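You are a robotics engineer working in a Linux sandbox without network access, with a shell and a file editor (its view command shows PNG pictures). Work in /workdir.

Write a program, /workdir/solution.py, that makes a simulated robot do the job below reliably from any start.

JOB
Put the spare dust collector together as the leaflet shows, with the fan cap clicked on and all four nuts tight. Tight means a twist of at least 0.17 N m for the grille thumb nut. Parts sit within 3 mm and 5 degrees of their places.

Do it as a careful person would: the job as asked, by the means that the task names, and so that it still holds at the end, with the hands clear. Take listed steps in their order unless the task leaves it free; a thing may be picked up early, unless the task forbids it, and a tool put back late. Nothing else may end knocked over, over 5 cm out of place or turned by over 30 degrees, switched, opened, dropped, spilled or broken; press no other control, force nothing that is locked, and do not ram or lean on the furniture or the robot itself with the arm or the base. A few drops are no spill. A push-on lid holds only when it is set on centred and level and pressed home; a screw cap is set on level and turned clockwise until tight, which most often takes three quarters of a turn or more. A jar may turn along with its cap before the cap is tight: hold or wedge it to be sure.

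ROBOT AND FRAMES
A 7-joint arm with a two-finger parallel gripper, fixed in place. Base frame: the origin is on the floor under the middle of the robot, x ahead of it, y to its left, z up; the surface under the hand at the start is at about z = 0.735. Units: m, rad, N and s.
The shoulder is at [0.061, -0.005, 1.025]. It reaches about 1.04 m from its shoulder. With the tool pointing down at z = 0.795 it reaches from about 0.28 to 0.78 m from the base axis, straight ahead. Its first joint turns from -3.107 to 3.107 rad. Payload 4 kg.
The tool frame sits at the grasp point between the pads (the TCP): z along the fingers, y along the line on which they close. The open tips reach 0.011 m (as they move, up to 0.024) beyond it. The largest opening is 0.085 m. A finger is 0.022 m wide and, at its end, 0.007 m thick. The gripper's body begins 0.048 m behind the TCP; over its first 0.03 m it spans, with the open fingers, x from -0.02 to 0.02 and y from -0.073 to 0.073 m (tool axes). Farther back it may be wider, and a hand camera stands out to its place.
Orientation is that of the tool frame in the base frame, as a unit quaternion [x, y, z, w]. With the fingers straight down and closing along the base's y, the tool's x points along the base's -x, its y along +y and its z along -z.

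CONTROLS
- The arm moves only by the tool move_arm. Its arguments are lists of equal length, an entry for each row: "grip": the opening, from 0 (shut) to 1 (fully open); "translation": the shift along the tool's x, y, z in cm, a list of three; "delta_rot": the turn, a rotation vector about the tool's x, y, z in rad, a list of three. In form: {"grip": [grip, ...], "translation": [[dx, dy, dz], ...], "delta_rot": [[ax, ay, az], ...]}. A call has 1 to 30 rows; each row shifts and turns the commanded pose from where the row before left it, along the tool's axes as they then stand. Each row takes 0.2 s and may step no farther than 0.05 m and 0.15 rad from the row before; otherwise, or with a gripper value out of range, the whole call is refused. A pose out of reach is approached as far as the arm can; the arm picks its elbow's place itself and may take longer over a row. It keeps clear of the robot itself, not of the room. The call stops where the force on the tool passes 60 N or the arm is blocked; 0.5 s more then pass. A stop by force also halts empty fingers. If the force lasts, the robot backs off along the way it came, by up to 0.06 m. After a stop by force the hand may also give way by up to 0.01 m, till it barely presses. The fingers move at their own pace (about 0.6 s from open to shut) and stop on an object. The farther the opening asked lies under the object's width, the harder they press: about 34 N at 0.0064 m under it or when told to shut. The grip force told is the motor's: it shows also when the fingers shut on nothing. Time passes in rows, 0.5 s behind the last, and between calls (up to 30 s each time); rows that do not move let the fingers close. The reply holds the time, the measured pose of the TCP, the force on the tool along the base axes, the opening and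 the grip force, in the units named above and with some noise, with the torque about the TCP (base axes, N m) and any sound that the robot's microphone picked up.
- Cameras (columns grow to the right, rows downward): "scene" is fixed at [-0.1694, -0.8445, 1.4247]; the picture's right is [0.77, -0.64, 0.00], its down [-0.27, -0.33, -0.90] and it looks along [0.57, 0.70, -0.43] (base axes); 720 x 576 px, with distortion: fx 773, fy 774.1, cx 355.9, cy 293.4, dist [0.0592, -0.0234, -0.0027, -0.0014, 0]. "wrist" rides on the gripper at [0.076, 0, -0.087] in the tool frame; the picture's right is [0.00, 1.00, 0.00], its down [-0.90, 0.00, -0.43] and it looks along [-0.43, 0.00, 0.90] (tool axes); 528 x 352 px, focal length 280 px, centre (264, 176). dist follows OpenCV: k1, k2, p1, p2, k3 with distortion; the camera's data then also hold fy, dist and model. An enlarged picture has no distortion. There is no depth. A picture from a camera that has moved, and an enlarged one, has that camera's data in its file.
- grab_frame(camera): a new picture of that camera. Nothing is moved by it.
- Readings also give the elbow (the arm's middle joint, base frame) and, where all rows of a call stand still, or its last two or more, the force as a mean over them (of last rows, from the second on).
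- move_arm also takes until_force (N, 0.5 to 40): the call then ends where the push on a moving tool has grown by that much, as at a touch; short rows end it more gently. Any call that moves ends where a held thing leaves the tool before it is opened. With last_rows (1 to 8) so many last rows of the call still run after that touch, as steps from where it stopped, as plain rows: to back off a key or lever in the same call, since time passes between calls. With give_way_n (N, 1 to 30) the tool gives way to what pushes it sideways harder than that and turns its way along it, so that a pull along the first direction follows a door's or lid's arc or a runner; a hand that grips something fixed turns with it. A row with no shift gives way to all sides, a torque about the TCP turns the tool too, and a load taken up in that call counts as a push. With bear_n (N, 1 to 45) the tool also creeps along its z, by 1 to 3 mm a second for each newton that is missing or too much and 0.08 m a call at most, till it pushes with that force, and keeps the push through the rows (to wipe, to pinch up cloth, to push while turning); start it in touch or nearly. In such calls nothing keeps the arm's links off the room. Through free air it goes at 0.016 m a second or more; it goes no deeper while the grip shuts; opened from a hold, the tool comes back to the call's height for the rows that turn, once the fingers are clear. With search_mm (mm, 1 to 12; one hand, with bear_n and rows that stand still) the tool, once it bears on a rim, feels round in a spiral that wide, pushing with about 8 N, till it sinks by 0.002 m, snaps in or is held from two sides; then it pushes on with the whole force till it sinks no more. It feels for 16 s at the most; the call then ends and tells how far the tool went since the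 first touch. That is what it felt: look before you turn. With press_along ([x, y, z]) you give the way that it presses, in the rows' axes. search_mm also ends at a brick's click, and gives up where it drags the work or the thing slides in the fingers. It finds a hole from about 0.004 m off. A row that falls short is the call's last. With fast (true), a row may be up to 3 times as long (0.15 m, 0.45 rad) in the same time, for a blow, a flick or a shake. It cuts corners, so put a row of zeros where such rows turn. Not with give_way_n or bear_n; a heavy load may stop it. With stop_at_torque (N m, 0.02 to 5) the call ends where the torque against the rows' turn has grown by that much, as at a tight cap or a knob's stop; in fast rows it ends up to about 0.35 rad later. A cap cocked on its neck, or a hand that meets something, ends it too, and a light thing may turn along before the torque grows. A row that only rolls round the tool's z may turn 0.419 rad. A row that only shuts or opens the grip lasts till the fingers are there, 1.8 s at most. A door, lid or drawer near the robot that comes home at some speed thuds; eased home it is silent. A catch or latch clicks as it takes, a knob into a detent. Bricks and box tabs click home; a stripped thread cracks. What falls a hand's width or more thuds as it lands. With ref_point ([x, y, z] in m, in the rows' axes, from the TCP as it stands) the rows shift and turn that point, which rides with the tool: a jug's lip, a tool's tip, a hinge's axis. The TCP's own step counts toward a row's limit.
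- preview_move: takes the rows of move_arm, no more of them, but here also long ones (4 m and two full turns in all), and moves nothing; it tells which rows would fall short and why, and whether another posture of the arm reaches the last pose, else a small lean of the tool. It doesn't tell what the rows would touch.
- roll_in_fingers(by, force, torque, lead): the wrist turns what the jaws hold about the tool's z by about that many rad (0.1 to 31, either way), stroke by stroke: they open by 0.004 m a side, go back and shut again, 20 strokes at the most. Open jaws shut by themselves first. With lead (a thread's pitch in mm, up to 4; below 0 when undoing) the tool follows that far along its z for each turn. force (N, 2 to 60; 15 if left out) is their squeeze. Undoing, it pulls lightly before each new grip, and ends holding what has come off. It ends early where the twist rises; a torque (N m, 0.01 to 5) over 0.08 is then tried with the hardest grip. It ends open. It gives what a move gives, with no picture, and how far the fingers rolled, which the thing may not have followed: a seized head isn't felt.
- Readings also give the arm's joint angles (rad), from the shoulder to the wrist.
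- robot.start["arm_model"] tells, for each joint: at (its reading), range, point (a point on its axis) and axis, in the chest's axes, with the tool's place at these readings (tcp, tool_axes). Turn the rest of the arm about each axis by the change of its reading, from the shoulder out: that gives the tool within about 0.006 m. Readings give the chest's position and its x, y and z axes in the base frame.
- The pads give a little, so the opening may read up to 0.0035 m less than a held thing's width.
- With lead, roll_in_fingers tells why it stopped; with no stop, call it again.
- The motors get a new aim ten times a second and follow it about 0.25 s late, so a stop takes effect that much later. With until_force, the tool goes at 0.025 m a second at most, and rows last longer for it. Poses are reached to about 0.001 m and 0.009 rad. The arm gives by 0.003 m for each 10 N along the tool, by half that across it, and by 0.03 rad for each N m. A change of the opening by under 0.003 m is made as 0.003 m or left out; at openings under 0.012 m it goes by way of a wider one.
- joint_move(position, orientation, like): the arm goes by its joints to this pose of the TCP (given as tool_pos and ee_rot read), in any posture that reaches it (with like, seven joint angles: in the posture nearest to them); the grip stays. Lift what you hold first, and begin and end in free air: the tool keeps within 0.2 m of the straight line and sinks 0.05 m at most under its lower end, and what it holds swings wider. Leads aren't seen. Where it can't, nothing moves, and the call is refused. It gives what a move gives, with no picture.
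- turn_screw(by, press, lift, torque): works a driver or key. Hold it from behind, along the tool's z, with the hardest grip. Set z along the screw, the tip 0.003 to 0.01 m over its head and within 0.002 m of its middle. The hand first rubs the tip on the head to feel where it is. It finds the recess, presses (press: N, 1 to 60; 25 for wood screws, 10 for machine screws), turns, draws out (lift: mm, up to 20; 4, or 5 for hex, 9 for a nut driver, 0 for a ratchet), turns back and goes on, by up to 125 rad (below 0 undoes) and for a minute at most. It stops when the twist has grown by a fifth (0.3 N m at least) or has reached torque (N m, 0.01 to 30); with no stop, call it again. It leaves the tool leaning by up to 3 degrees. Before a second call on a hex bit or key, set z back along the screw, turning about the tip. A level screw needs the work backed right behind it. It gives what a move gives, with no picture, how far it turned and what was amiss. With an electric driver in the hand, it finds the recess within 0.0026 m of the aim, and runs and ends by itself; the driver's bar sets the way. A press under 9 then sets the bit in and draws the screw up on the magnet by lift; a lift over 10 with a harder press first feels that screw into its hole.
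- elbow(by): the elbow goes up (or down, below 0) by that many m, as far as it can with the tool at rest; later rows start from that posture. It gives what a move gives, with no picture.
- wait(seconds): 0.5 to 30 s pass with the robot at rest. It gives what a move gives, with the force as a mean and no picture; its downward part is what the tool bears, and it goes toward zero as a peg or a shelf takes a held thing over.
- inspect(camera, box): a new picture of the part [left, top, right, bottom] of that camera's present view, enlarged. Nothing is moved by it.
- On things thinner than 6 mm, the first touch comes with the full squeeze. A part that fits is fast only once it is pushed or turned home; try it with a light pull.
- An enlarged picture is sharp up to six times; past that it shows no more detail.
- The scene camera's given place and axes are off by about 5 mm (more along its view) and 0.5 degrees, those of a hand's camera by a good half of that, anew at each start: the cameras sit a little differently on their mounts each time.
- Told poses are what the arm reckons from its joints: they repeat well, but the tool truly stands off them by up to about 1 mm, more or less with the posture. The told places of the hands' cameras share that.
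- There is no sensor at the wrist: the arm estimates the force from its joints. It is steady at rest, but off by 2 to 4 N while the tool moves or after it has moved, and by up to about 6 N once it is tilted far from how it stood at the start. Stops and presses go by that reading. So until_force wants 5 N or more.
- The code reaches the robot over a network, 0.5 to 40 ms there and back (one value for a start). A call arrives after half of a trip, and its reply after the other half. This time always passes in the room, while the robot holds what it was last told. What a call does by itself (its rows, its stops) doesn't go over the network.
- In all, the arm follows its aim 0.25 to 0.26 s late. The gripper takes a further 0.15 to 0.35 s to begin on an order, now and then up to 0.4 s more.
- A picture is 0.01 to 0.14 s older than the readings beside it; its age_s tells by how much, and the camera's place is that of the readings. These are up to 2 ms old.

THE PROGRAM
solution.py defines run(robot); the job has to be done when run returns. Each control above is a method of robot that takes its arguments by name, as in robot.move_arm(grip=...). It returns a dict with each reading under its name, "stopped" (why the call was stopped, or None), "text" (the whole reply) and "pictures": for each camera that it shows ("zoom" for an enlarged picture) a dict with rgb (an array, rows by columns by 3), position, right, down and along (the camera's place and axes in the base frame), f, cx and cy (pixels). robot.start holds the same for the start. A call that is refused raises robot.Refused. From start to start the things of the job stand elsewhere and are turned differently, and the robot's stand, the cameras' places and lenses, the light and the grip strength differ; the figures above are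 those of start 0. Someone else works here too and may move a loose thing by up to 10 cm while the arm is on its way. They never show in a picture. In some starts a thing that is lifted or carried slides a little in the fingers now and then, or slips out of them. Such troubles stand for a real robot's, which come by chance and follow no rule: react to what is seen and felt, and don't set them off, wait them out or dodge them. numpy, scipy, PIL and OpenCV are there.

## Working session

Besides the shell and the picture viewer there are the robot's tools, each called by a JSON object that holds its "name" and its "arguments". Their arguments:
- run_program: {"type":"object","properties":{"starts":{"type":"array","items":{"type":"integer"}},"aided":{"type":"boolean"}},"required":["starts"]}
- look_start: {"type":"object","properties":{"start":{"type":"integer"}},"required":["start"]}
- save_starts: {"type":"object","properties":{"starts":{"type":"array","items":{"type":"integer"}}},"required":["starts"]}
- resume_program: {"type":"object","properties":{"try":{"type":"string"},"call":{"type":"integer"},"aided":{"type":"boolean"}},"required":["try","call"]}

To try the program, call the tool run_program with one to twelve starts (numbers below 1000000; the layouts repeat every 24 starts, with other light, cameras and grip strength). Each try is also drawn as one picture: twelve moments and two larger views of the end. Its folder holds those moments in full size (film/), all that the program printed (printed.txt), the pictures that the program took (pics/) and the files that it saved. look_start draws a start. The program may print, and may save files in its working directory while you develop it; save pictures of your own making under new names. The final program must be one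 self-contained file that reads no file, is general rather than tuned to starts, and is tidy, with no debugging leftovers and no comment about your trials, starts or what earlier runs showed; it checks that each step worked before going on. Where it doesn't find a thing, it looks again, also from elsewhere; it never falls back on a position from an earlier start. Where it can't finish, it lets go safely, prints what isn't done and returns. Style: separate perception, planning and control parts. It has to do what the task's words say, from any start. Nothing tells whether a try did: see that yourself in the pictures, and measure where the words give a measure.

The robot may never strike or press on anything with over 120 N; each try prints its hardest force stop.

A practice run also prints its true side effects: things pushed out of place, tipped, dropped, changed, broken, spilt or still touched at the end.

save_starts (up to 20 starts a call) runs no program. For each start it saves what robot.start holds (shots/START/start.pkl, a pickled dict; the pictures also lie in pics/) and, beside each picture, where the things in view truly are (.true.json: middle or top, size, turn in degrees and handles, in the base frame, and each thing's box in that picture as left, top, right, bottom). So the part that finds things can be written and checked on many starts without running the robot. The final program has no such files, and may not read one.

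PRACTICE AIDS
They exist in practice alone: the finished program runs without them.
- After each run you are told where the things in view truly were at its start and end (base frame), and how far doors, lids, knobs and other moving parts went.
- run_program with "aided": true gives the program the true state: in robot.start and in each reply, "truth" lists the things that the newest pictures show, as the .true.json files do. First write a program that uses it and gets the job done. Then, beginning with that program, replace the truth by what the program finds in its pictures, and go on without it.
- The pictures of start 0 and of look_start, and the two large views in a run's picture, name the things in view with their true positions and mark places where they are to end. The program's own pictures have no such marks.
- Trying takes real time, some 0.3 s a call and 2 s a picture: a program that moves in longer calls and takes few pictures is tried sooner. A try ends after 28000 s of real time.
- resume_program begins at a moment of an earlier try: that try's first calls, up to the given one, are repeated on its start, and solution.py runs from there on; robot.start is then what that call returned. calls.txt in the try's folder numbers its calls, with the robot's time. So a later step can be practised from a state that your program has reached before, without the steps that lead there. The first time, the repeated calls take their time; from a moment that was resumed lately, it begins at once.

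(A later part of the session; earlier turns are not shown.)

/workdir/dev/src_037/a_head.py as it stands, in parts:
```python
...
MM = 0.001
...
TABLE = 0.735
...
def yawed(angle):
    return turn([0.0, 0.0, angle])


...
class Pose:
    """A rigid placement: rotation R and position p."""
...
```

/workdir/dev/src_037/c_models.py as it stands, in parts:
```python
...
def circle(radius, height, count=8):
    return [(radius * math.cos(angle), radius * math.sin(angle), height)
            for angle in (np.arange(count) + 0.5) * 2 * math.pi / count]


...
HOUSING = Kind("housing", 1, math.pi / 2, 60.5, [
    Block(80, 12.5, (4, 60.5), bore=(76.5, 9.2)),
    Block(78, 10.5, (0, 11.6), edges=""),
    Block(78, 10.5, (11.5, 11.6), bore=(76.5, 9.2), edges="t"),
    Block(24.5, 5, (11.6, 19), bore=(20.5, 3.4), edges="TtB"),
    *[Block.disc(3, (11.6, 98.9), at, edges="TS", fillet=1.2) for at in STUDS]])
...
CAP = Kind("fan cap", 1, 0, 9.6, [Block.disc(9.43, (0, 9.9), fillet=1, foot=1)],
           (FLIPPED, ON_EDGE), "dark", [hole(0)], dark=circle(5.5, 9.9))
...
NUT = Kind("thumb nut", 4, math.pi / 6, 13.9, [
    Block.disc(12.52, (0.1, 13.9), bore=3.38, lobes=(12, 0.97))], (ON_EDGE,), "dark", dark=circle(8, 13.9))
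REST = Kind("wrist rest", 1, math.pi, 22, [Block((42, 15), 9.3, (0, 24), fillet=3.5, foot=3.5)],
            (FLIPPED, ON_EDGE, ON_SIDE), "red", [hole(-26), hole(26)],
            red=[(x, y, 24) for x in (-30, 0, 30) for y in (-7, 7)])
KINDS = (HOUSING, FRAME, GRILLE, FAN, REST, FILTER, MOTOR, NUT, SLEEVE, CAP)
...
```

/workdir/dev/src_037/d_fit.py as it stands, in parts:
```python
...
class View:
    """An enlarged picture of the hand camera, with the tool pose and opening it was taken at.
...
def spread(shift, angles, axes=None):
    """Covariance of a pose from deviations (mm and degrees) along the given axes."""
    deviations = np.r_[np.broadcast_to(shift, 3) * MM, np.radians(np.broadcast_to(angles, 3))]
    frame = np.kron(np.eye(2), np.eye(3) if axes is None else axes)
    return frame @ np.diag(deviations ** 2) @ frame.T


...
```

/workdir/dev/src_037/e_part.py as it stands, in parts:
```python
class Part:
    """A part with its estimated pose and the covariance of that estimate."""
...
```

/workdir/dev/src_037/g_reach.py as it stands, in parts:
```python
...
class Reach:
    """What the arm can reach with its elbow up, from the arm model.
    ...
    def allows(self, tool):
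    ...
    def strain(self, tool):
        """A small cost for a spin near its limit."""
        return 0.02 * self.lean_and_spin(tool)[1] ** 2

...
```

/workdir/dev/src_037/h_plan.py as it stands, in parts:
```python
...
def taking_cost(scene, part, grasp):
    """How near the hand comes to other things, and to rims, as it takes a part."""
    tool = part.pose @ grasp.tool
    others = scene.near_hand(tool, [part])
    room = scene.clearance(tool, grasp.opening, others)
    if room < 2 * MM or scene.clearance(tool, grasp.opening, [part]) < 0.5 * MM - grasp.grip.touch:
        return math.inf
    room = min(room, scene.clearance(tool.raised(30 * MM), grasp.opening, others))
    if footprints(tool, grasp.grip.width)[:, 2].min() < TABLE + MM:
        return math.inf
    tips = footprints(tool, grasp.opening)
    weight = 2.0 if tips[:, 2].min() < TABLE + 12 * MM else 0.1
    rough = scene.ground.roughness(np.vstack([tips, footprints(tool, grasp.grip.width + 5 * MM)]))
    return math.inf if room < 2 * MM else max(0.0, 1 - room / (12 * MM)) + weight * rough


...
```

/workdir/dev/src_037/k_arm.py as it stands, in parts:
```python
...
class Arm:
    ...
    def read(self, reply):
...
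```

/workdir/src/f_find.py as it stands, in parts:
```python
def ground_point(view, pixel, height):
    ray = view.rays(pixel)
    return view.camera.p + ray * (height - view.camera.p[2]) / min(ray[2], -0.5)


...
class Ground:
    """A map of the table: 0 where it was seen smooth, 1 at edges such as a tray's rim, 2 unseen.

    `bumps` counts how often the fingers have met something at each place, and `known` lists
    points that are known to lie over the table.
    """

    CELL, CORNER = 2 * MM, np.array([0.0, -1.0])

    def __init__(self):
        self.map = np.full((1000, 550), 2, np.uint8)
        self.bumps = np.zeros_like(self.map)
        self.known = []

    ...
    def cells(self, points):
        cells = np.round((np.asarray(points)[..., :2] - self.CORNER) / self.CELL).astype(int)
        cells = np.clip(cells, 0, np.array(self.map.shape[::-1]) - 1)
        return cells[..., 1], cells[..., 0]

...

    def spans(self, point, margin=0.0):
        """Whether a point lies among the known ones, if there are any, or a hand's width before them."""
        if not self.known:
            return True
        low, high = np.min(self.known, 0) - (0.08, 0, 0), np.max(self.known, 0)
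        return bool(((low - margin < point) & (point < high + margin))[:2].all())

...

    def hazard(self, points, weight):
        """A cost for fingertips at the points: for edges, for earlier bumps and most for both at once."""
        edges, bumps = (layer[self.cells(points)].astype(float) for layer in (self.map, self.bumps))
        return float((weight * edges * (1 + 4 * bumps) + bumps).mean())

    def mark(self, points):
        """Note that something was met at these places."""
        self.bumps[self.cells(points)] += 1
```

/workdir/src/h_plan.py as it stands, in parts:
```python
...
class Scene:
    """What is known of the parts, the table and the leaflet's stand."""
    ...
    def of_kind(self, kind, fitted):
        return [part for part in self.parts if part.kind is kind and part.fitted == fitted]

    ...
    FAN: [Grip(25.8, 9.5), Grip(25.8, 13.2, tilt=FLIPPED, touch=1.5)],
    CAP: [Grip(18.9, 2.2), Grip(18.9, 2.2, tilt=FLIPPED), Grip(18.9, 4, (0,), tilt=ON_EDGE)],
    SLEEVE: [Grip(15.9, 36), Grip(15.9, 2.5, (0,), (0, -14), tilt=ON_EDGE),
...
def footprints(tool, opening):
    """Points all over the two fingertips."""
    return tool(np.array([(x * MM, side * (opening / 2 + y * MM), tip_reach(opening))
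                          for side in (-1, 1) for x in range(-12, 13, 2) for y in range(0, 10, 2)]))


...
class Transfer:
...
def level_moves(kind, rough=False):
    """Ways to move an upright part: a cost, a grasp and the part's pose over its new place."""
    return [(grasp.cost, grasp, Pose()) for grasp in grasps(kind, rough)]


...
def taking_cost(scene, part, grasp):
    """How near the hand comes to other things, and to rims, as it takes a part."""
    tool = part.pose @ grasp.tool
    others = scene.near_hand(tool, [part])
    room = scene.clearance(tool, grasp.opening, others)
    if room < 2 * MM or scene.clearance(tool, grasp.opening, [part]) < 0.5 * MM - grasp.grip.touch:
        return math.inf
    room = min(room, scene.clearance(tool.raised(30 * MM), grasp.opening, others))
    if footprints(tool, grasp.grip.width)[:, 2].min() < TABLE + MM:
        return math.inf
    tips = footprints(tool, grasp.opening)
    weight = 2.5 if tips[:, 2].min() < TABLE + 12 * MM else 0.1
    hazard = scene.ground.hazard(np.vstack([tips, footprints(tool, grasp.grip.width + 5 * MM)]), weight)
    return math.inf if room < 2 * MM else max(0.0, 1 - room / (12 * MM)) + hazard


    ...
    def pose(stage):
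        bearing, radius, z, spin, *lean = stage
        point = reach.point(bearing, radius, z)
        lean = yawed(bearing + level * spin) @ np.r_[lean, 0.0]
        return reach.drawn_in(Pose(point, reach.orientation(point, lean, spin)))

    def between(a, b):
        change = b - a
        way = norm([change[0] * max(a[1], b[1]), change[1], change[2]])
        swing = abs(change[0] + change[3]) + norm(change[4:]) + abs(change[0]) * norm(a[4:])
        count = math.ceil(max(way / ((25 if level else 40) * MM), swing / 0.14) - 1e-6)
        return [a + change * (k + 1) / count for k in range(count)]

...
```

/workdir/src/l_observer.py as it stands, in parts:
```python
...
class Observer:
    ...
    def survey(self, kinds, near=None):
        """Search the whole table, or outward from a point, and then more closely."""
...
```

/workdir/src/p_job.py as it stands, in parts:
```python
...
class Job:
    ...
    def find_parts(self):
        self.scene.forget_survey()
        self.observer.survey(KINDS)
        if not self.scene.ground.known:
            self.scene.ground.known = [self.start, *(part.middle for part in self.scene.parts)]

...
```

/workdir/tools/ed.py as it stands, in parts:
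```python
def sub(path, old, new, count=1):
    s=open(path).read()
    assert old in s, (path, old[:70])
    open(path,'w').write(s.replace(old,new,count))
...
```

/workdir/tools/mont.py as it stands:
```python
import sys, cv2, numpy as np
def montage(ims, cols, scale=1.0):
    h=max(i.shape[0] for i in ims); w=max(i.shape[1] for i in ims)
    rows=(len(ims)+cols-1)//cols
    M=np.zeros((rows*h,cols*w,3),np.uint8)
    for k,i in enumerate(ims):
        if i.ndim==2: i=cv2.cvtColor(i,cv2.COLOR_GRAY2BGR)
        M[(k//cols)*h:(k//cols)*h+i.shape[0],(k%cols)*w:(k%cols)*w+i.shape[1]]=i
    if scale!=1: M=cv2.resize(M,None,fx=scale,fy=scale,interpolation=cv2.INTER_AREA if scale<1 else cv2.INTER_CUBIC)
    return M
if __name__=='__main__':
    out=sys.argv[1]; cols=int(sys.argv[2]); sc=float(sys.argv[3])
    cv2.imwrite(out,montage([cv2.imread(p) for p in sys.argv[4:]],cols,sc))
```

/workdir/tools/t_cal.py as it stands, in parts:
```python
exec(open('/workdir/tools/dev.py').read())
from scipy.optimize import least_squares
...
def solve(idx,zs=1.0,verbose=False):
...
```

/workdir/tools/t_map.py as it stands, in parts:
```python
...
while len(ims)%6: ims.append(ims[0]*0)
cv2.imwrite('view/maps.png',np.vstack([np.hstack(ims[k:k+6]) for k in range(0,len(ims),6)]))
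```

```bash
cd /workdir; for r in 033_start344 033_start352 033_start359 037_start384 037_start386 037_start387; do echo == $r; grep -B2 -A4 "take SETBACK.*nut is not between" runs/$r/log.txt | grep -v "install SETBACK\|put_back\|fetch SETBACK" | cut -c1-170 | head -6; done;  grep -B12 -A6 "screw SETBACK" runs/033_start350/log.txt | grep -v " roll " | cut -c1-200 | head -30
```

```text
== 033_start344
#437 t713 r1072   match v437 thumb nut: sup 0.88 share 1.00 d [-0.1  -1.18  1.31] [ 0.03  0.19 -0.42] surprise 0.6 [593.3 -248.3 5.2 y-0.0 t0.2]
#440 t717 r1075   match v440 thumb nut: sup 0.14 share 1.00 d [ 1.57  1.34 -0.54] [ 0.07  0.12 -2.64] surprise 6.7 [594.8 -246.9 4.5 y-2.6 t0.2]
#440 t717 r1075 take SETBACK the thumb nut is not between the fingers
#452 t737 r1094 elbow {'by': 0.03275194431300556} swivel 0.56 -> 0.22 [-1.35  1.02 -0.63] [-1.17  0.93 -0.25] moved 0.3 dt 1.5
#455 t739 r1097 examine 0.93 thumb nut mid [ 525.54 -295.26   11.11] y1 t0 
== 033_start352
#301 t436 r522   match v301 thumb nut: sup 0.83 share 1.00 d [1.62 0.73 2.46] [-0.13 -0.29 -0.55] surprise 1.1 [764.9 8.3 6.7 y20.5 t0.2]
#304 t440 r525   match v304 thumb nut: sup 0.13 share 1.00 d [ 4.88  3.17 -0.18] [-0.12 -0.03 -3.59] surprise 17.7 [769.6 11.4 6.1 y16.9 t0.0]
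#304 t440 r525 take SETBACK the thumb nut is not between the fingers
#318 t456 r537 examine 0.93 thumb nut mid [736.3   58.97  10.88] y14 t0 
#318 t456 r538 trace True 0 thumb nut near [764.76   8.24 748.23] 
== 033_start359
#293 t411 r485   match v293 thumb nut: sup 0.89 share 1.00 d [-0.36 -0.05 -1.28] [ 0.04  0.   -0.34] surprise 0.5 [591.6 -330.0 4.9 y23.0 t0.2]
#296 t415 r489   match v296 thumb nut: sup 0.14 share 1.00 d [ 4.35  2.32 -0.24] [ 0.04  0.03 -3.27] surprise 13.7 [595.9 -327.7 4.9 y19.8 t0.2]
#296 t415 r489 take SETBACK the thumb nut is not between the fingers
#310 t433 r506 examine 0.93 thumb nut mid [ 555.98 -238.3    11.14] y-157 t0 
#310 t433 r506 trace True 0 thumb nut near [ 591.57 -330.02  747.09] 
== 037_start384
#441 t752 r1124   match v441 thumb nut: sup 0.91 share 1.00 d [-0.43 -1.   -0.41] [ 0.07  0.01 -0.85] surprise 0.4 [597.6 -50.7 5.6 y13.2 t0.1]
#444 t756 r1127   match v444 thumb nut: sup 0.13 share 1.00 d [ 3.17  0.21 -1.69] [-0.25  0.04 -0.11] surprise 10.4 [600.8 -50.5 4.0 y13.2 t0.4]
#444 t756 r1127 take SETBACK the thumb nut is not between the fingers
#458 t778 r1148 examine 0.95 thumb nut mid [ 574.86 -113.12   11.53] y14 t0 
#458 t778 r1148 trace True 0 thumb nut near [597.61 -50.67 747.66] 
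== 037_start386
#461 t777 r1095   match v461 thumb nut: sup 0.88 share 1.00 d [ 0.1  -0.14  0.1 ] [-0.07 -0.16 -0.35] surprise 0.2 [592.2 -106.2 4.8 y-0.2 t0.2]
#464 t782 r1097   match v464 thumb nut: sup 0.10 share 1.00 d [-0.52 -5.28  0.29] [-0.1  -0.02 -1.5 ] surprise 22.2 [591.7 -111.5 5.1 y-1.6 t0.2]
#464 t782 r1097 take SETBACK the thumb nut is not between the fingers
#476 t801 r1114 elbow {'by': 0.04422407364546138} swivel 0.58 -> 0.22 [-1.19  0.79 -0.82] [-0.89  0.64 -0.32] moved 0.6 dt 2.1
#479 t804 r1116 examine 0.95 thumb nut mid [ 577.65 -178.9    11.15] y30 t0 
== 037_start387
#287 t410 r502   match v287 thumb nut: sup 0.92 share 1.00 d [-0.25 -1.35 -1.67] [ 0.2  -0.09 -0.92] surprise 0.8 [523.5 -209.6 5.2 y4.3 t0.6]
#290 t414 r506   match v290 thumb nut: sup 0.09 share 0.84 d [-0.6  -5.99  0.12] [-0.08 -0.   -5.82] surprise 24.4 [522.9 -215.6 5.6 y-1.4 t0.3]
#290 t414 r506 take SETBACK the thumb nut is not between the fingers
#304 t431 r524 examine 0.93 thumb nut mid [ 559.79 -285.42   10.21] y25 t0 
#304 t431 r524 trace True 0 thumb nut near [ 523.48 -209.66  747.4 ] 
#685 t1268 r2352 run_down q [-0.28  0.99 -1.18  1.6   0.96  1.23  1.83]
#686 t1268 r2352   match v686 grille: sup 0.88 share 0.26 d [-0.2  -0.02  0.16] [ 0.05  0.09 -0.07] surprise 0.5 [594.3 112.2 83.8 y-170.7 t0.2]
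#687 t1268 r2353   match v687 thumb nut: sup 0.90 share 1.00 d [-1.06  0.12 -2.06] [ 0.19  0.42 -7.02] surprise 8.2 [523.1 162.6 86.8 y-177.7 t0.5]
#692 t1288 r2409    TEXT fingers rolled: 0.593 / strokes: 2 F [ 0.49 -0.87  0.52] w 37.6
#692 t1288 r2409 tighten False
#693 t1289 r2410 screw SETBACK a nut does not get tight
#693 t1289 r2410 install SETBACK a nut does not get tight
#693 t1289 r2410 put_back 
#697 t1295 r2413 elbow {'by': 0.02} swivel 0.57 -> 0.29 [-0.35  0.63 -0.78] [-0.19  0.56 -0.38] moved 0.5 dt 1.6
#698 t1295 r2414 seek_assembly 
#699 t1295 r2414   match v699 thumb nut: sup 0.77 share 1.00 d [-0.83  0.14 -5.19] [ 0.23  0.27 -7.09] surprise 3.4 [523.2 162.7 87.9 y-177.8 t0.4]
#701 t1299 r2417   match v701 grille: sup 0.99 share 0.37 d [ 0.37 -0.33  0.1 ] [ 0.14 -0.11  0.06] surprise 0.8 [594.5 111.9 83.9 y-170.7 t0.2]
--
#858 t1633 r3232 run_down q [-0.28  0.99 -1.18  1.61  0.96  1.22  1.84]
#859 t1633 r3233   match v859 grille: sup 0.87 share 0.25 d [-0.19  0.04 -0.01] [ 0.02  0.12 -0.05] surprise 0.5 [593.5 112.2 83.6 y-170.7 t0.2]
#860 t1633 r3234   match v860 thumb nut: sup 0.92 share 1.00 d [-0.78  0.16 -2.03] [  0.35   0.35 -10.93] surprise 9.7 [522.6 162.7 86.7 y178.4 t0.6]
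#865 t1651 r3294    TEXT fingers rolled: 0.593 / strokes: 2 F [-0.26 -0.78 -0.05] w 37.6
#865 t1651 r3294 tighten False
#866 t1653 r3295 screw SETBACK a nut does not get tight
#866 t1653 r3295 install SETBACK a nut does not get tight
#866 t1653 r3295 put_back 
#870 t1659 r3299 elbow {'by': 0.02155957780080398} swivel 0.60 -> 0.33 [-0.35  0.64 -0.81] [-0.21  0.57 -0.44] moved 0.7 dt 1.6
#871 t1659 r3299 seek_assembly 
#872 t1659 r3300   match v872 thumb nut: sup 0.80 share 1.00 d [-0.71  0.04 -4.79] [  0.33   0.34 -11.03] surprise 4.9 [522.6 162.5 88.1 y178.3 t0.5]
#874 t1663 r3303   match v874 grille: sup 0.98 share 0.37 d [ 0.21 -0.25  0.11] [ 0.11 -0.07  0.03] surprise 0.6 [593.6 111.9 83.7 y-170.6 t0.1]
```

```bash
cd /workdir; export OMP_NUM_THREADS=1 OPENBLAS_NUM_THREADS=1; cat > tools/t_lay.py <<'E'
exec(open('/workdir/tools/dev.py').read())
KN={k.name:k for k in KINDS}
done={}
for f in sorted(glob.glob('runs/03[137]_*/scene.pkl')+glob.glob('runs/030_*/scene.pkl')):
    n=int(f.split('start')[1].split('/')[0]); done[n%24]=f
ims=[]
for lay in sorted(done):
    d=pickle.load(open(done[lay],'rb'))
    g=d['ground']; im=cv2.cvtColor((255-np.minimum(g,2)*80).astype(np.uint8),cv2.COLOR_GRAY2BGR)
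    G=Ground()
    for name,p,R in d['parts']:
        r,c=G.cells(p); cv2.circle(im,(int(c),int(r)),int(KN[name].radius/0.002),(0,0,255) if name=='fan cap' else (255,100,0),-1 if name=='fan cap' else 1)
    im=np.ascontiguousarray(im[260:900,160:480].transpose(1,0,2)[::-1,::-1])
    cv2.putText(im,str(lay),(5,310),0,1.2,(255,0,255),2)
    ims.append(im)
cv2.imwrite('view/maps.png',montage(ims,4,0.6))
E
python3 tools/t_lay.py
```

```text
(no output)
```

View /workdir/view/maps.png

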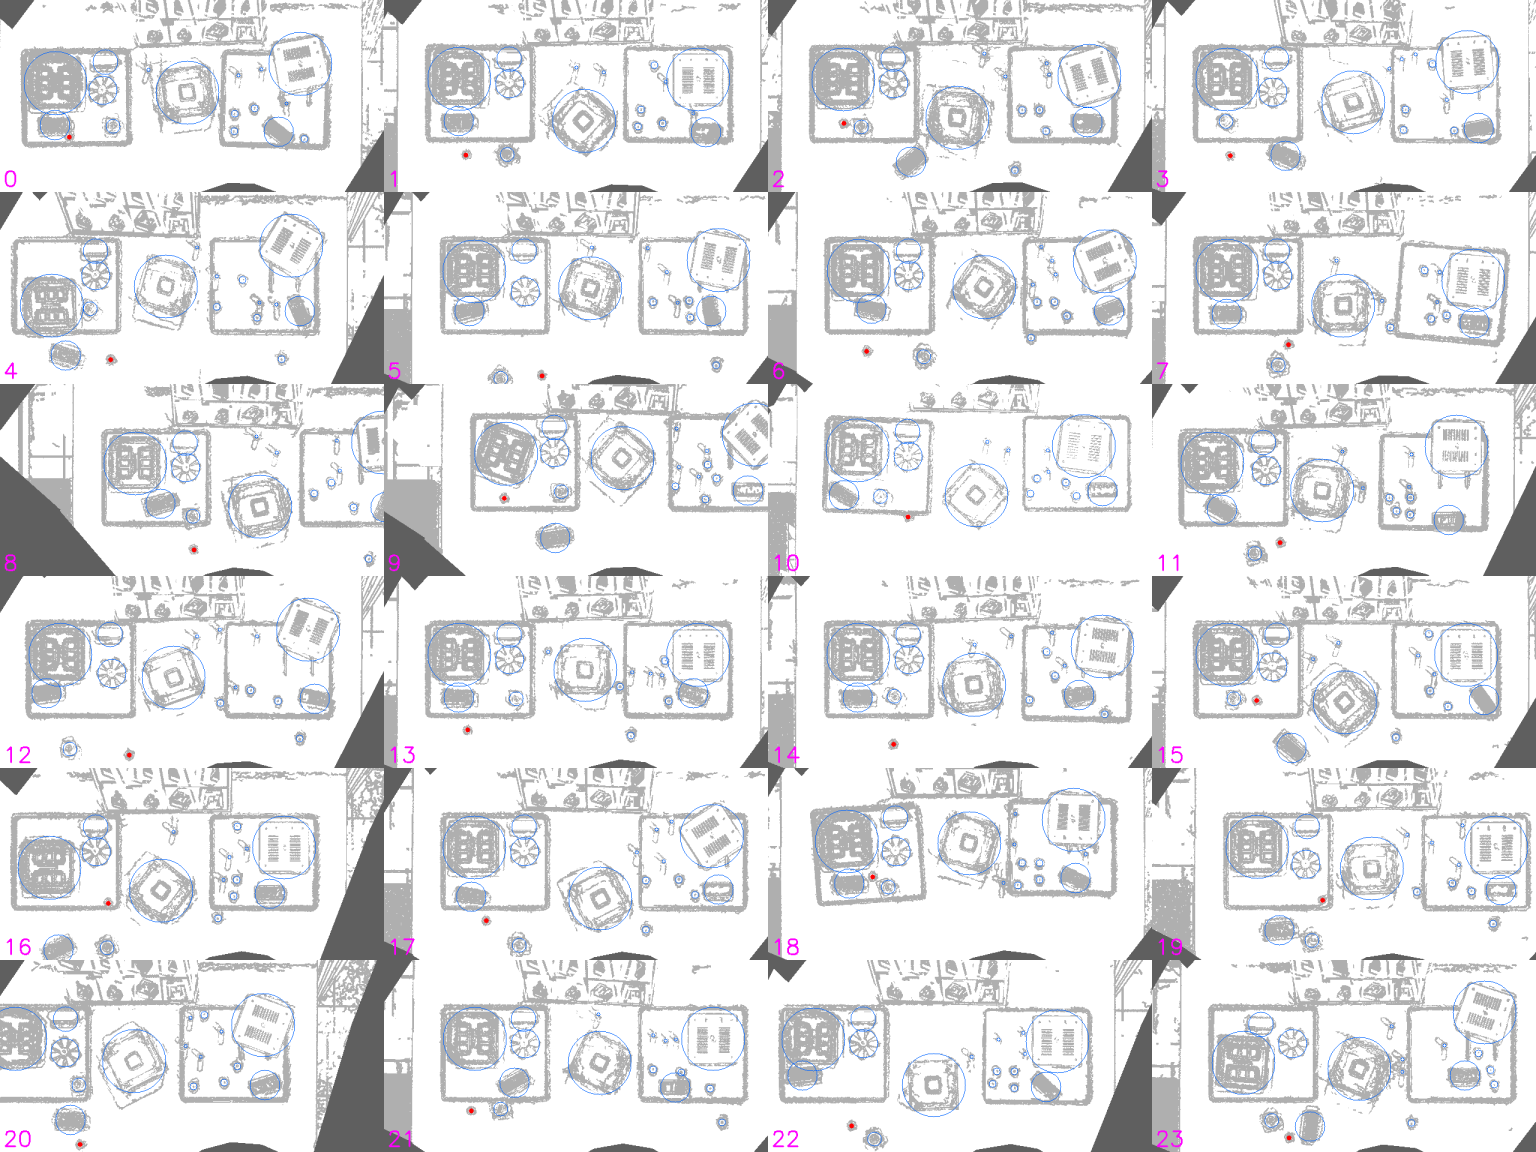

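```bash
cd /workdir; export OMP_NUM_THREADS=1 OPENBLAS_NUM_THREADS=1; cat > /tmp/t.py <<'E'
exec(open('/workdir/tools/dev.py').read())
# rigid motion of the tray's load: survey -> true end places (from the film's labels)
a=np.array([(738.2,500),(587.1,546.7),(800.1,333.9)]); b=np.array([(699,542),(533,552),(787,392)])
H=(a-a.mean(0)).T@(b-b.mean(0)); th=math.atan2(H[0,1]-H[1,0],H[0,0]+H[1,1]); R=yawed(th)[:2,:2]
print('turn',math.degrees(th),'pivot',np.linalg.solve(np.eye(2)-R,b.mean(0)-R@a.mean(0)))
for n in (160,163,182,200,254,257,278,296):
    d=pickle.load(open(f'runs/037_start394/v{n}.pkl','rb')); pic=dict(d['pic']); pic['rgb']=cv2.imread(f'runs/037_start394/m{n}_cap.jpg')[...,::-1]
    v=View(pic,Pose(*d['mount']),d['width'],Pose(*d['seat']))
    g=cv2.cvtColor(pic['rgb'],cv2.COLOR_RGB2GRAY); L=cv2.HoughLinesP(cv2.Canny(cv2.GaussianBlur(g,(0,0),1.2),10,30),1,np.pi/720,100,minLineLength=260,maxLineGap=40)
    ang=[]
    for x1,y1,x2,y2 in (L.reshape(-1,4) if L is not None else []):
        p,q=ground_point(v,(x1,y1),TABLE+.008),ground_point(v,(x2,y2),TABLE+.008); ang.append(math.degrees(math.atan2(*(q-p)[1::-1]))%180)
    print(n,'rim direction',np.round(np.median(ang),1) if ang else None,'closing direction %.0f'%(math.degrees(math.atan2(v.tool.R[1,1],v.tool.R[0,1]))%180))
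E
python3 /tmp/t.py; for f in runs/*/scene.pkl; do n=${f#*start}; n=${n%/*}; [ $((n%24)) = 10 ] && echo $f; done
```

```text
turn 12.350731963871524 pivot [528.38 313.87]
160 rim direction 88.1 closing direction 11
163 rim direction 88.2 closing direction 11
182 rim direction 101.2 closing direction 100
200 rim direction 101.2 closing direction 159
254 rim direction 101.2 closing direction 25
257 rim direction 101.4 closing direction 25
278 rim direction 101.3 closing direction 106
296 rim direction 101.2 closing direction 160
runs/023_start106/scene.pkl
runs/024_start106/scene.pkl
runs/029_start106/scene.pkl
runs/030_start202/scene.pkl
runs/032_start202/scene.pkl
runs/033_start346/scene.pkl
runs/036_start226/scene.pkl
runs/037_start394/scene.pkl
```

```bash
cd /workdir; export OMP_NUM_THREADS=1 OPENBLAS_NUM_THREADS=1; cat > tools/t_rim.py <<'E'
exec(open('/workdir/tools/dev.py').read())
KN={k.name:k for k in KINDS}
def load_scene(f):
    d=pickle.load(open(f,'rb')); sc=Scene(); sc.ground.map=d['ground']
    sc.parts=[Part(KN[n],Pose(p,R),spread(1,1)) for n,p,R in d['parts']]; sc.parts[0].fitted=True
    return sc
if __name__=='__main__':
  lays=[int(a) for a in sys.argv[1:]]; ims=[]
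  for f in sorted(glob.glob('runs/*/scene.pkl')):
    n=int(f.split('start')[1].split('/')[0])
    if n%24 not in lays: continue
    sc=load_scene(f); reach=Reach(pickle.load(open(f'shots/{n%24}/start.pkl','rb')))
    if sc.ground.map.shape!=(1000,550) or not sc.of_kind(CAP,False): continue
    cap=sc.of_kind(CAP,False)[0]
    r,c=sc.ground.cells(cap.middle); im=sc.ground.map[r-22:r+22,c-22:c+22]
    im=cv2.cvtColor(cv2.resize((255-np.minimum(im,2)*100).astype(np.uint8),None,fx=8,fy=8,interpolation=0),cv2.COLOR_GRAY2BGR)
    rows=[]
    for cost,g,_ in level_moves(CAP):
        tool=cap.pose@g.tool
        if cost<0.45 and reach.allows(tool): rows.append((cost+taking_cost(sc,cap,g)+reach.strain(tool),cost,g,tool))
    rows.sort(key=lambda r:r[0])
    print(f[5:18],' | '.join('%.2f p%.0f d%.0f a%.0f'%(t,math.degrees(g.pitch),math.degrees(math.atan2(tool.R[1,1],tool.R[0,1]))%180,(cost==0.22)*5.5) for t,cost,g,tool in rows[:6]))
    P=lambda p:tuple((((p[:2]-sc.ground.CORNER)/0.002-(c-22,r-22)+0.5)*8).astype(int))
    for p in footprints(rows[0][3],rows[0][2].opening): cv2.circle(im,P(p),2,(0,0,255),-1)
    cv2.circle(im,P(cap.middle),38,(255,0,0),1); cv2.putText(im,f[5:17],(3,14),0,0.5,(255,0,255))
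    ims.append(im)
  cv2.imwrite('view/top.png',montage(ims,4))
E
python3 tools/t_rim.py 10
```

```text
024_start106/ 1.47 p0 d63 a0 | 1.48 p0 d93 a0 | 1.50 p0 d108 a0 | 1.52 p0 d78 a0 | 1.52 p0 d63 a0 | 1.59 p0 d3 a0
029_start106/ 1.19 p0 d93 a0 | 1.19 p0 d3 a0 | 1.19 p0 d168 a0 | 1.20 p0 d153 a0 | 1.22 p2 d168 a0 | 1.24 p0 d108 a0
030_start202/ 1.51 p0 d4 a0 | 1.52 p0 d169 a0 | 1.54 p2 d4 a0 | 1.56 p0 d19 a0 | 1.57 p2 d169 a0 | 1.58 p0 d4 a0
032_start202/ 1.66 p0 d0 a0 | 1.67 p0 d165 a0 | 1.71 p0 d15 a0 | 1.71 p2 d0 a0 | 1.73 p2 d165 a0 | 1.74 p0 d0 a0
033_start346/ 1.45 p0 d75 a0 | 1.50 p0 d90 a0 | 1.53 p0 d75 a0 | 1.58 p0 d60 a0 | 1.59 p0 d105 a0 | 1.61 p0 d90 a0
037_start394/ 1.25 p0 d11 a0 | 1.26 p0 d176 a0 | 1.28 p0 d101 a0 | 1.29 p0 d161 a0 | 1.29 p0 d86 a0 | 1.29 p0 d26 a0
```

View /workdir/view/top.png

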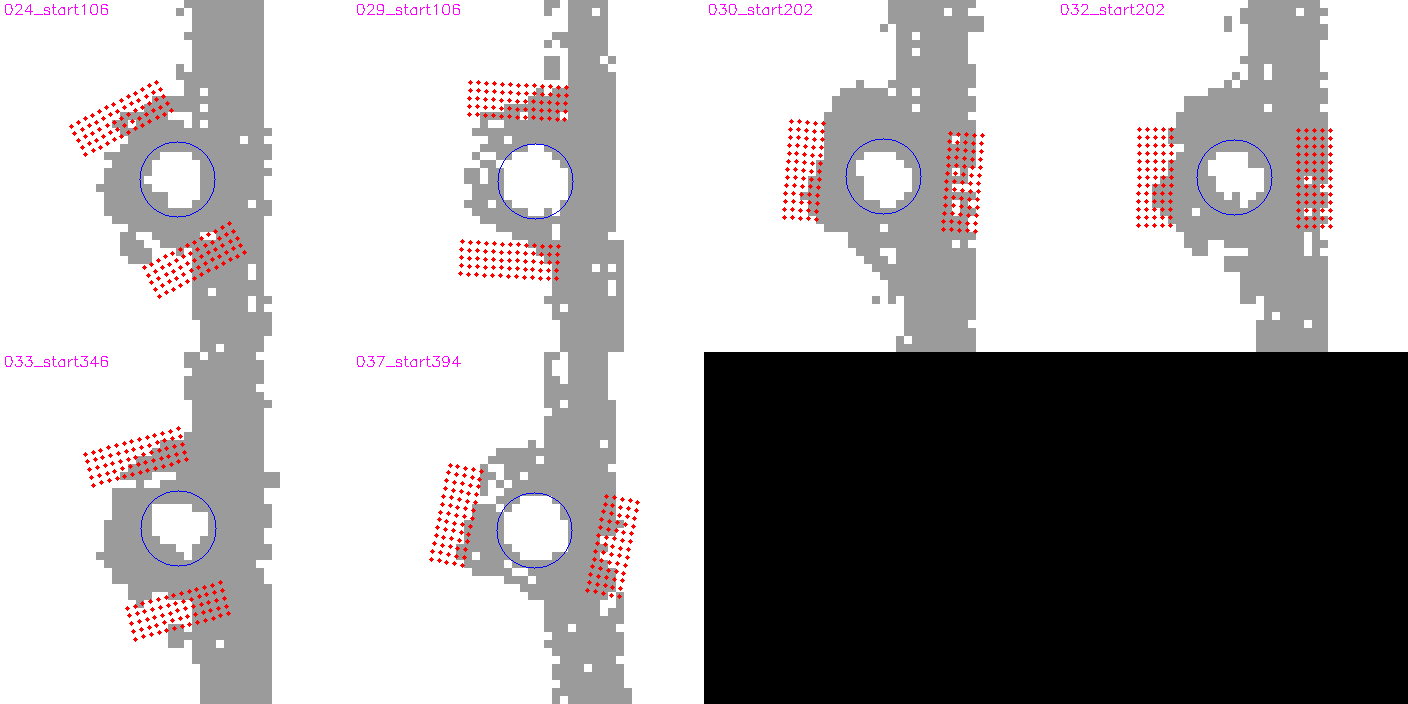

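```bash
cd /workdir; export OMP_NUM_THREADS=1 OPENBLAS_NUM_THREADS=1; cat > /tmp/e2.py <<'E'
exec(open('tools/ed.py').read())
f='src/f_find.py'
sub(f,'''    `bumps` counts how often the fingers have met something at each place, and `known` lists
    points that are known to lie over the table.
''','''    `rims` rises to 1 on long straight runs of edges, `bumps` counts how often the fingers have met
    something at each place, and `known` lists points that are known to lie over the table.
''')
sub(f,'''        self.bumps = np.zeros_like(self.map)
''','''        self.rims, self.bumps = np.zeros((2, *self.map.shape), np.float32)
''')
sub(f,'''    def spans(self, point''','''    def find_rims(self):
        """Tell rims and rails from the edges that a small part and its shadow make."""
        edges, runs = (self.map == 1).astype(np.float32), np.zeros_like(self.map)
        half = round(70 * MM / self.CELL)
        for angle in np.arange(0, math.pi, 0.04):
            line = np.zeros((2 * half + 1,) * 2, np.uint8)
            line[tuple(half + np.outer(yawed(angle)[:2, 0], range(-half, half + 1)).round().astype(int))] = 1
            runs |= cv2.dilate((cv2.filter2D(edges, -1, line / line.sum()) > 0.9).astype(np.uint8), line)
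        self.rims = cv2.GaussianBlur(runs * edges, (0, 0), 4 * MM / self.CELL) ** 2

    def spans(self, point''')
between(f,'    def hazard(self','    def mark(','''    def hazard(self, points, weight):
        """A cost for fingertips at the points: for rims and edges, and more so after a bump there."""
        cells = self.cells(points)
        seen, bumps = self.rims[cells] + 0.15 * self.map[cells], self.bumps[cells]
        return float((weight * seen * (1 + 3 * bumps) + 0.6 * bumps).mean())

''')
sub('src/p_job.py','''        self.observer.survey(KINDS)
''','''        self.observer.survey(KINDS)
        self.scene.ground.find_rims()
''')
sub('src/h_plan.py','weight = 2.5 if','weight = 4.0 if')
f='tools/t_rim.py'
sub(f,"    cap=sc.of_kind(CAP,False)[0]\n","    cap=sc.of_kind(CAP,False)[0]; t0=time.time(); sc.ground.find_rims(); print('%.1fs'%(time.time()-t0),end=' ')\n")
sub(f,"(255-np.minimum(im,2)*100)","(255-np.minimum(im,2)*35-170*sc.ground.rims[r-22:r+22,c-22:c+22])")
sub(f,"(cost==0.22)*5.5","(abs(cost-0.22)<1e-6)*5.5")
E
python3 /tmp/e2.py; python3 tools/t_rim.py 10
```

```text
1.9s 024_start106/ 0.97 p0 d93 a6 | 1.08 p0 d78 a6 | 1.09 p0 d93 a6 | 1.17 p0 d78 a6 | 1.17 p0 d108 a6 | 1.32 p0 d63 a6
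2.6s 029_start106/ 0.82 p0 d93 a6 | 0.94 p0 d93 a6 | 0.99 p0 d78 a6 | 1.05 p0 d108 a6 | 1.09 p0 d78 a6 | 1.25 p0 d3 a0
2.7s 030_start202/ 1.50 p0 d4 a0 | 1.54 p0 d169 a0 | 1.54 p0 d94 a6 | 1.55 p2 d4 a0 | 1.57 p2 d169 a0 | 1.57 p0 d4 a0
2.8s 032_start202/ 1.33 p0 d90 a6 | 1.44 p0 d75 a6 | 1.45 p0 d90 a6 | 1.46 p0 d105 a6 | 1.52 p0 d75 a6 | 1.64 p0 d60 a6
2.8s 033_start346/ 1.25 p0 d90 a6 | 1.28 p0 d75 a6 | 1.37 p0 d75 a6 | 1.37 p0 d90 a6 | 1.41 p0 d105 a6 | 1.54 p0 d60 a6
2.7s 037_start394/ 0.96 p0 d86 a6 | 1.04 p0 d101 a6 | 1.07 p0 d86 a6 | 1.16 p0 d176 a0 | 1.16 p0 d71 a6 | 1.17 p0 d11 a0
```

View /workdir/view/top.png

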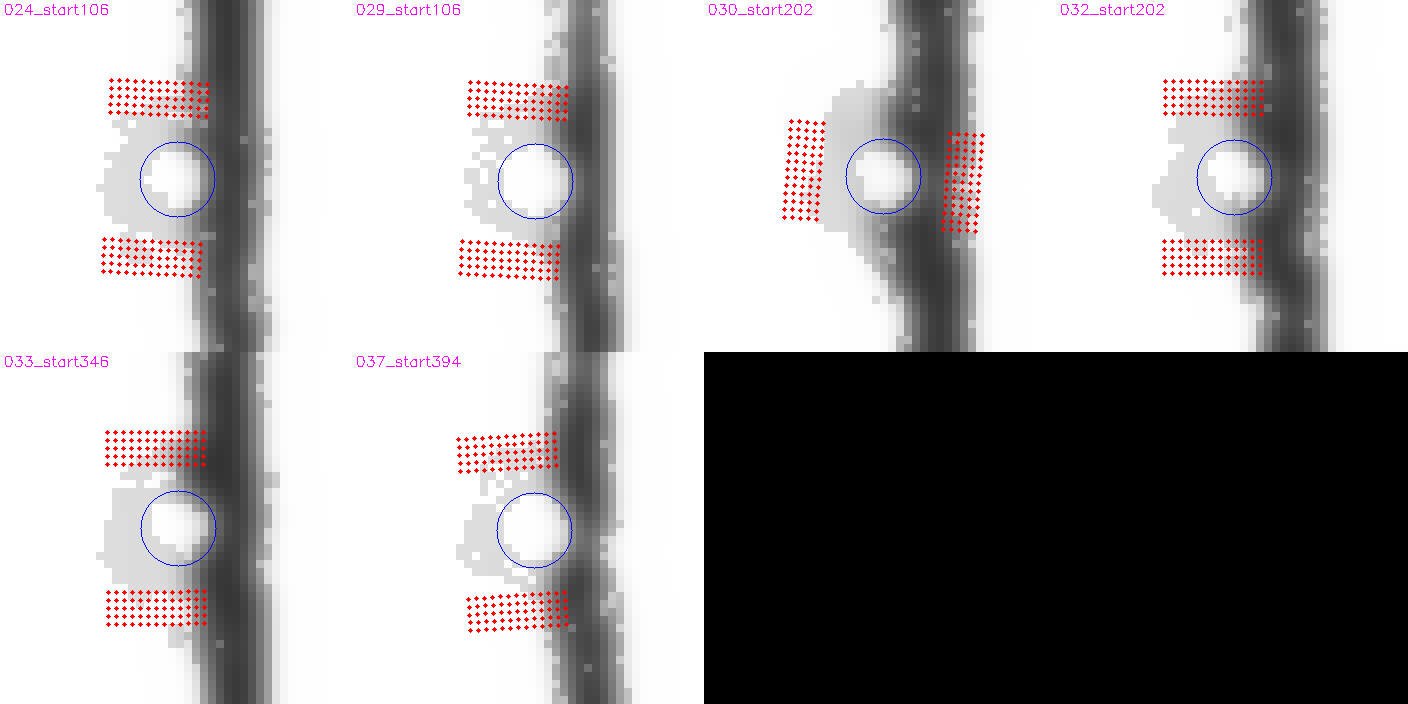

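```bash
cd /workdir; export OMP_NUM_THREADS=1 OPENBLAS_NUM_THREADS=1; cat > /tmp/e3.py <<'E'
exec(open('tools/ed.py').read())
f='src/f_find.py'
between(f,'    def find_rims(self','    def spans(self','''    def find_rims(self):
        """Tell rims and rails from the edges that a small part and its shadow make."""
        edges, ridges = (self.map == 1).astype(np.float32), np.zeros_like(self.rims)
        grid = np.stack(np.mgrid[-50:51, -50:51], -1) * self.CELL / MM
        for angle in np.arange(0, math.pi, 0.1):
            offsets = grid @ yawed(angle)[:2, :2]
            line, band = (np.exp(-((offsets / (60, width)) ** 2).sum(-1)) for width in (7, 24))
            ridges = np.maximum(ridges, cv2.filter2D(edges, -1, line / line.sum() - band / band.sum()))
        self.rims = 4 * ridges ** 2 * cv2.dilate(edges, np.ones((3, 3)))

''')
between(f,'    def hazard(self','    def mark(','''    def hazard(self, points, weight):
        """A cost for fingertips at the points: for rims and edges, by that weight, and for earlier bumps."""
        cells = self.cells(points)
        seen = self.rims[cells].max() + 0.25 * self.map[cells].mean()
        return float(weight * seen + self.bumps[cells].mean())

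''')
sub('src/h_plan.py','weight = 4.0 if','weight = 2.0 if')
sub('src/h_plan.py','footprints(tool, grasp.grip.width + 5 * MM)]), weight)','footprints(tool, grasp.grip.width + 2 * MM)]), weight)')
f='tools/t_rim.py'
sub(f,"170*sc.ground.rims[r-22:r+22,c-22:c+22]","170*np.minimum(1,sc.ground.rims[r-22:r+22,c-22:c+22])")
sub(f,"for t,cost,g,tool in rows[:6]))","for t,cost,g,tool in rows[:4]+[r for r in rows if abs(r[1]-0.22)>1e-6][:1]))")
E
python3 /tmp/e3.py; python3 tools/t_rim.py 10
```

```text
1.7s 024_start106/ 0.98 p0 d93 a6 | 1.11 p0 d93 a6 | 1.62 p0 d93 a0 | 1.63 p0 d108 a0 | 1.62 p0 d93 a0
1.4s 029_start106/ 1.00 p0 d93 a6 | 1.12 p0 d93 a6 | 1.60 p0 d93 a0 | 1.61 p0 d108 a0 | 1.60 p0 d93 a0
1.5s 030_start202/ 1.25 p0 d94 a6 | 1.38 p0 d94 a6 | 1.59 p0 d109 a0 | 1.60 p0 d124 a0 | 1.59 p0 d109 a0
1.5s 032_start202/ 0.99 p0 d90 a6 | 1.11 p0 d90 a6 | 1.56 p0 d105 a0 | 1.57 p0 d105 a6 | 1.56 p0 d105 a0
1.4s 033_start346/ 1.00 p0 d90 a6 | 1.12 p0 d90 a6 | 1.55 p12 d90 a0 | 1.62 p15 d90 a0 | 1.55 p12 d90 a0
1.5s 037_start394/ 1.14 p0 d86 a6 | 1.24 p0 d86 a6 | 1.60 p0 d101 a6 | 1.64 p0 d116 a0 | 1.64 p0 d116 a0
```

View /workdir/view/top.png

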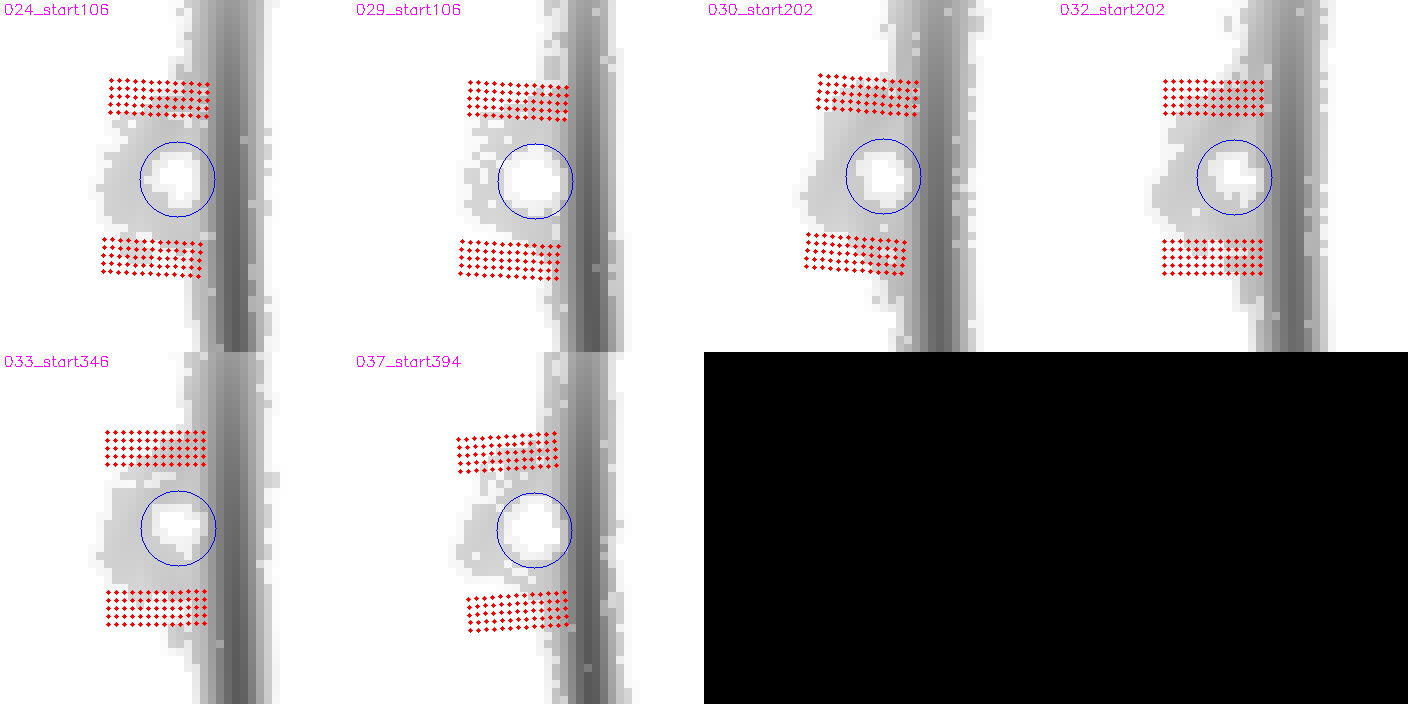

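```bash
cd /workdir; export OMP_NUM_THREADS=1 OPENBLAS_NUM_THREADS=1; sed -i 's/    CAP: \[Grip(18.9, 2.2), Grip(18.9, 2.2, tilt=FLIPPED), Grip(18.9, 4, (0,), tilt=ON_EDGE)\],/    CAP: [Grip(18.9, 2.2, range(0, 180, 10)), Grip(18.9, 2.2, tilt=FLIPPED),\n          Grip(18.9, 4, (0,), tilt=ON_EDGE)],/' src/h_plan.py; cat > tools/t_rim2.py <<'E'
__name__='x'; exec(open('/workdir/tools/t_rim.py').read())
ims=[]
for f in sorted(glob.glob('runs/03[37]_*/scene.pkl')+glob.glob('runs/030_*/scene.pkl')+glob.glob('runs/031_start3[23]*/scene.pkl')):
    n=int(f.split('start')[1].split('/')[0])
    sc=load_scene(f); reach=Reach(pickle.load(open(f'shots/{n%24}/start.pkl','rb'))); sc.ground.find_rims()
    out=[]
    for part in sc.of_kind(CAP,False)+sc.of_kind(NUT,False):
        if part.kind is NUT: sc.parts=[p for p in sc.parts if p.kind in (HOUSING,NUT,REST)]
        rows=[]
        for cost,g,_ in sorted(level_moves(part.kind),key=lambda m:m[0]):
            if rows and cost>min(r[0] for r in rows): break
            tool=part.pose@g.tool
            if reach.allows(tool): rows.append((cost+taking_cost(sc,part,g)+reach.strain(tool),cost,g,tool))
        if not rows: out.append('far'); continue
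        t,cost,g,tool=min(rows,key=lambda r:r[0]); aside=abs(cost-0.22)<1e-6
        out.append('%s %.2f p%.0f%s'%(part.kind.name[-3:],t,math.degrees(g.pitch),' A' if aside else ''))
        if t-cost>0.6 or aside:
            r,c=sc.ground.cells(part.middle); s=np.s_[r-25:r+25,c-25:c+25]
            im=cv2.cvtColor(cv2.resize((255-np.minimum(sc.ground.map[s],2)*35-170*np.minimum(1,sc.ground.rims[s])).astype(np.uint8),None,fx=4,fy=4,interpolation=0),cv2.COLOR_GRAY2BGR)
            P=lambda p:tuple((((p[:2]-sc.ground.CORNER)/0.002-(c-25,r-25)+0.5)*4).astype(int))
            for p in footprints(tool,g.opening): cv2.circle(im,P(p),1,(0,0,255),-1)
            cv2.circle(im,P(part.middle),int(part.kind.radius*2000),(255,0,0),1); cv2.putText(im,f'{n} L{n%24} '+out[-1],(3,12),0,0.4,(255,0,255)); ims.append(im)
    print(n,n%24,' | '.join(out),flush=True)
cv2.imwrite('view/top.png',montage(ims,7))
E
time python3 tools/t_rim2.py
```

```text
200 8 cap 0.25 p0 | nut 0.32 p0 | nut 0.22 p0 | nut 0.25 p0 | nut 0.18 p0
201 9 cap 0.16 p0 | nut 0.15 p0 | nut 0.95 p0 A | nut 0.18 p0 | nut 0.27 p0
202 10 cap 1.25 p0 A | nut 0.22 p0 | nut 0.21 p0 | nut 1.07 p0 A | nut 0.27 p0
203 11 cap 0.29 p0 | nut 0.51 p0 | nut 0.29 p0 | nut 0.47 p0 | nut 0.49 p0
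204 12 cap 0.29 p0 | nut 0.31 p0 | nut 0.80 p0 A | nut 0.15 p0 | nut 0.27 p0
205 13 cap 0.20 p0 | nut 0.30 p0 | nut 0.33 p0 | nut 1.02 p12 | nut 0.32 p0
206 14 cap 0.30 p0 | nut 0.19 p0 | nut 0.57 p0 A | nut 0.25 p0 | nut 0.79 p0 A
207 15 cap 0.24 p0 | nut 0.29 p0 | nut 0.22 p2 | nut 0.19 p0 | nut 0.39 p0
208 16 cap 0.80 p0 A | nut 0.40 p0 | nut 0.22 p0 | nut 0.30 p0 | nut 0.35 p0
210 18 cap 0.49 p0 | nut 0.52 p0 | nut 0.26 p0 | nut 0.26 p0 | nut 0.22 p0
212 20 cap 0.24 p0 | nut 0.35 p4 | nut 0.23 p0 | nut 0.24 p0 | nut 0.33 p0
220 4 cap 0.35 p0 | nut 0.27 p0 | nut 0.11 p0 | nut 0.93 p0 A | nut 0.39 p0
321 9 cap 0.22 p0 | nut 0.24 p0 | nut 1.00 p0 A | nut 0.21 p0 | nut 0.29 p0
323 11 cap inf p0 | nut 0.42 p0 | nut 0.49 p0 | nut 0.36 p0 | nut 0.42 p0
329 17 cap 0.20 p0 | nut 0.30 p0 | nut 0.31 p0 | nut 0.59 p0 A | nut 0.29 p0
331 19 cap 0.71 p0 | nut inf p0 | nut 0.17 p0 | nut 0.43 p0 | nut 0.38 p0
344 8 cap 0.19 p0 | nut 0.29 p0 | nut 0.21 p0 | nut 0.20 p0 | nut 0.21 p0
346 10 cap 1.00 p0 A | nut 0.23 p0 | nut 0.21 p0 | nut 0.30 p0 | nut 1.08 p0 A
348 12 cap 0.29 p0 | nut 0.89 p0 A | nut 0.14 p0 | nut 0.29 p0 | nut 0.30 p0
349 13 cap 0.19 p0 | nut 0.29 p0 | nut 0.27 p0 | nut 0.81 p6 | nut 0.27 p0
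350 14 cap 0.25 p0 | nut 0.15 p0 | nut 0.59 p0 A | nut 0.22 p0 | nut 0.75 p0 A
351 15 cap 0.26 p0 | nut 0.25 p0 | nut 0.20 p2 | nut 0.14 p0 | nut 0.28 p0
352 16 cap 0.73 p0 A | nut 0.48 p0 | nut 0.15 p0 | nut 0.24 p0 | nut 0.37 p0
354 18 cap 0.57 p0 | nut 0.59 p0 | nut 0.24 p0 | nut 0.23 p0 | nut 0.31 p0
356 20 cap 0.26 p0 | nut 0.33 p4 | nut 0.24 p0 | nut 0.30 p0 | nut 0.47 p0
357 21 cap 0.18 p0 | nut 0.22 p0 | nut 0.24 p0 | nut 0.40 p0 | nut 0.35 p0
358 22 cap 0.27 p0 | nut 0.25 p0 | nut 0.77 p0 | nut 0.25 p0 | nut 0.20 p0
359 23 cap 0.34 p0 | nut 0.30 p0 | nut 0.25 p0 | nut 0.25 p0 | nut 0.17 p0
384 0 cap 0.61 p2 | nut 0.29 p0 | nut 0.24 p0 | nut 0.25 p0 | nut 0.28 p0
385 1 cap 0.22 p0 | nut 0.21 p0 | nut 0.20 p0 | nut 0.18 p0 | nut 0.25 p0
386 2 cap 0.41 p4 | nut 0.35 p0 | nut 0.24 p0 | nut 0.22 p0 | nut 0.33 p0
387 3 cap 0.16 p0 | nut 0.13 p0 | nut 0.14 p0 | nut 0.42 p0 | nut 0.15 p0
388 4 cap 0.28 p0 | nut 0.28 p0 | nut 0.15 p0 | nut 0.86 p0 A | nut 0.26 p0
389 5 cap 0.21 p0 | nut 0.31 p0 | nut 0.17 p0 | nut 0.16 p0 | nut 0.30 p0
390 6 cap 0.25 p0 | nut 0.23 p0 | nut 0.83 p0 | nut 0.26 p0 | nut 0.35 p0
391 7 cap 0.34 p0 | nut 0.25 p0 | nut 0.91 p0 A | nut 0.13 p0 | nut 0.33 p0
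392 8 cap 0.18 p0 | nut 0.28 p0 | nut 0.16 p0 | nut 0.17 p0 | nut 0.20 p0
393 9 cap 0.24 p0 | nut 0.31 p0 | nut 1.15 p0 A | nut 0.26 p0 | nut 0.02 p0
394 10 cap 1.14 p0 A | nut 0.07 p0 | nut 0.10 p0 | nut 0.57 p12 | nut 0.13 p0
395 11 cap 0.30 p0 | nut 0.30 p0 | nut 0.49 p0 | nut 0.39 p0 | nut 0.34 p0
real	6m0.734s
user	5m52.773s
sys	0m0.277s
```

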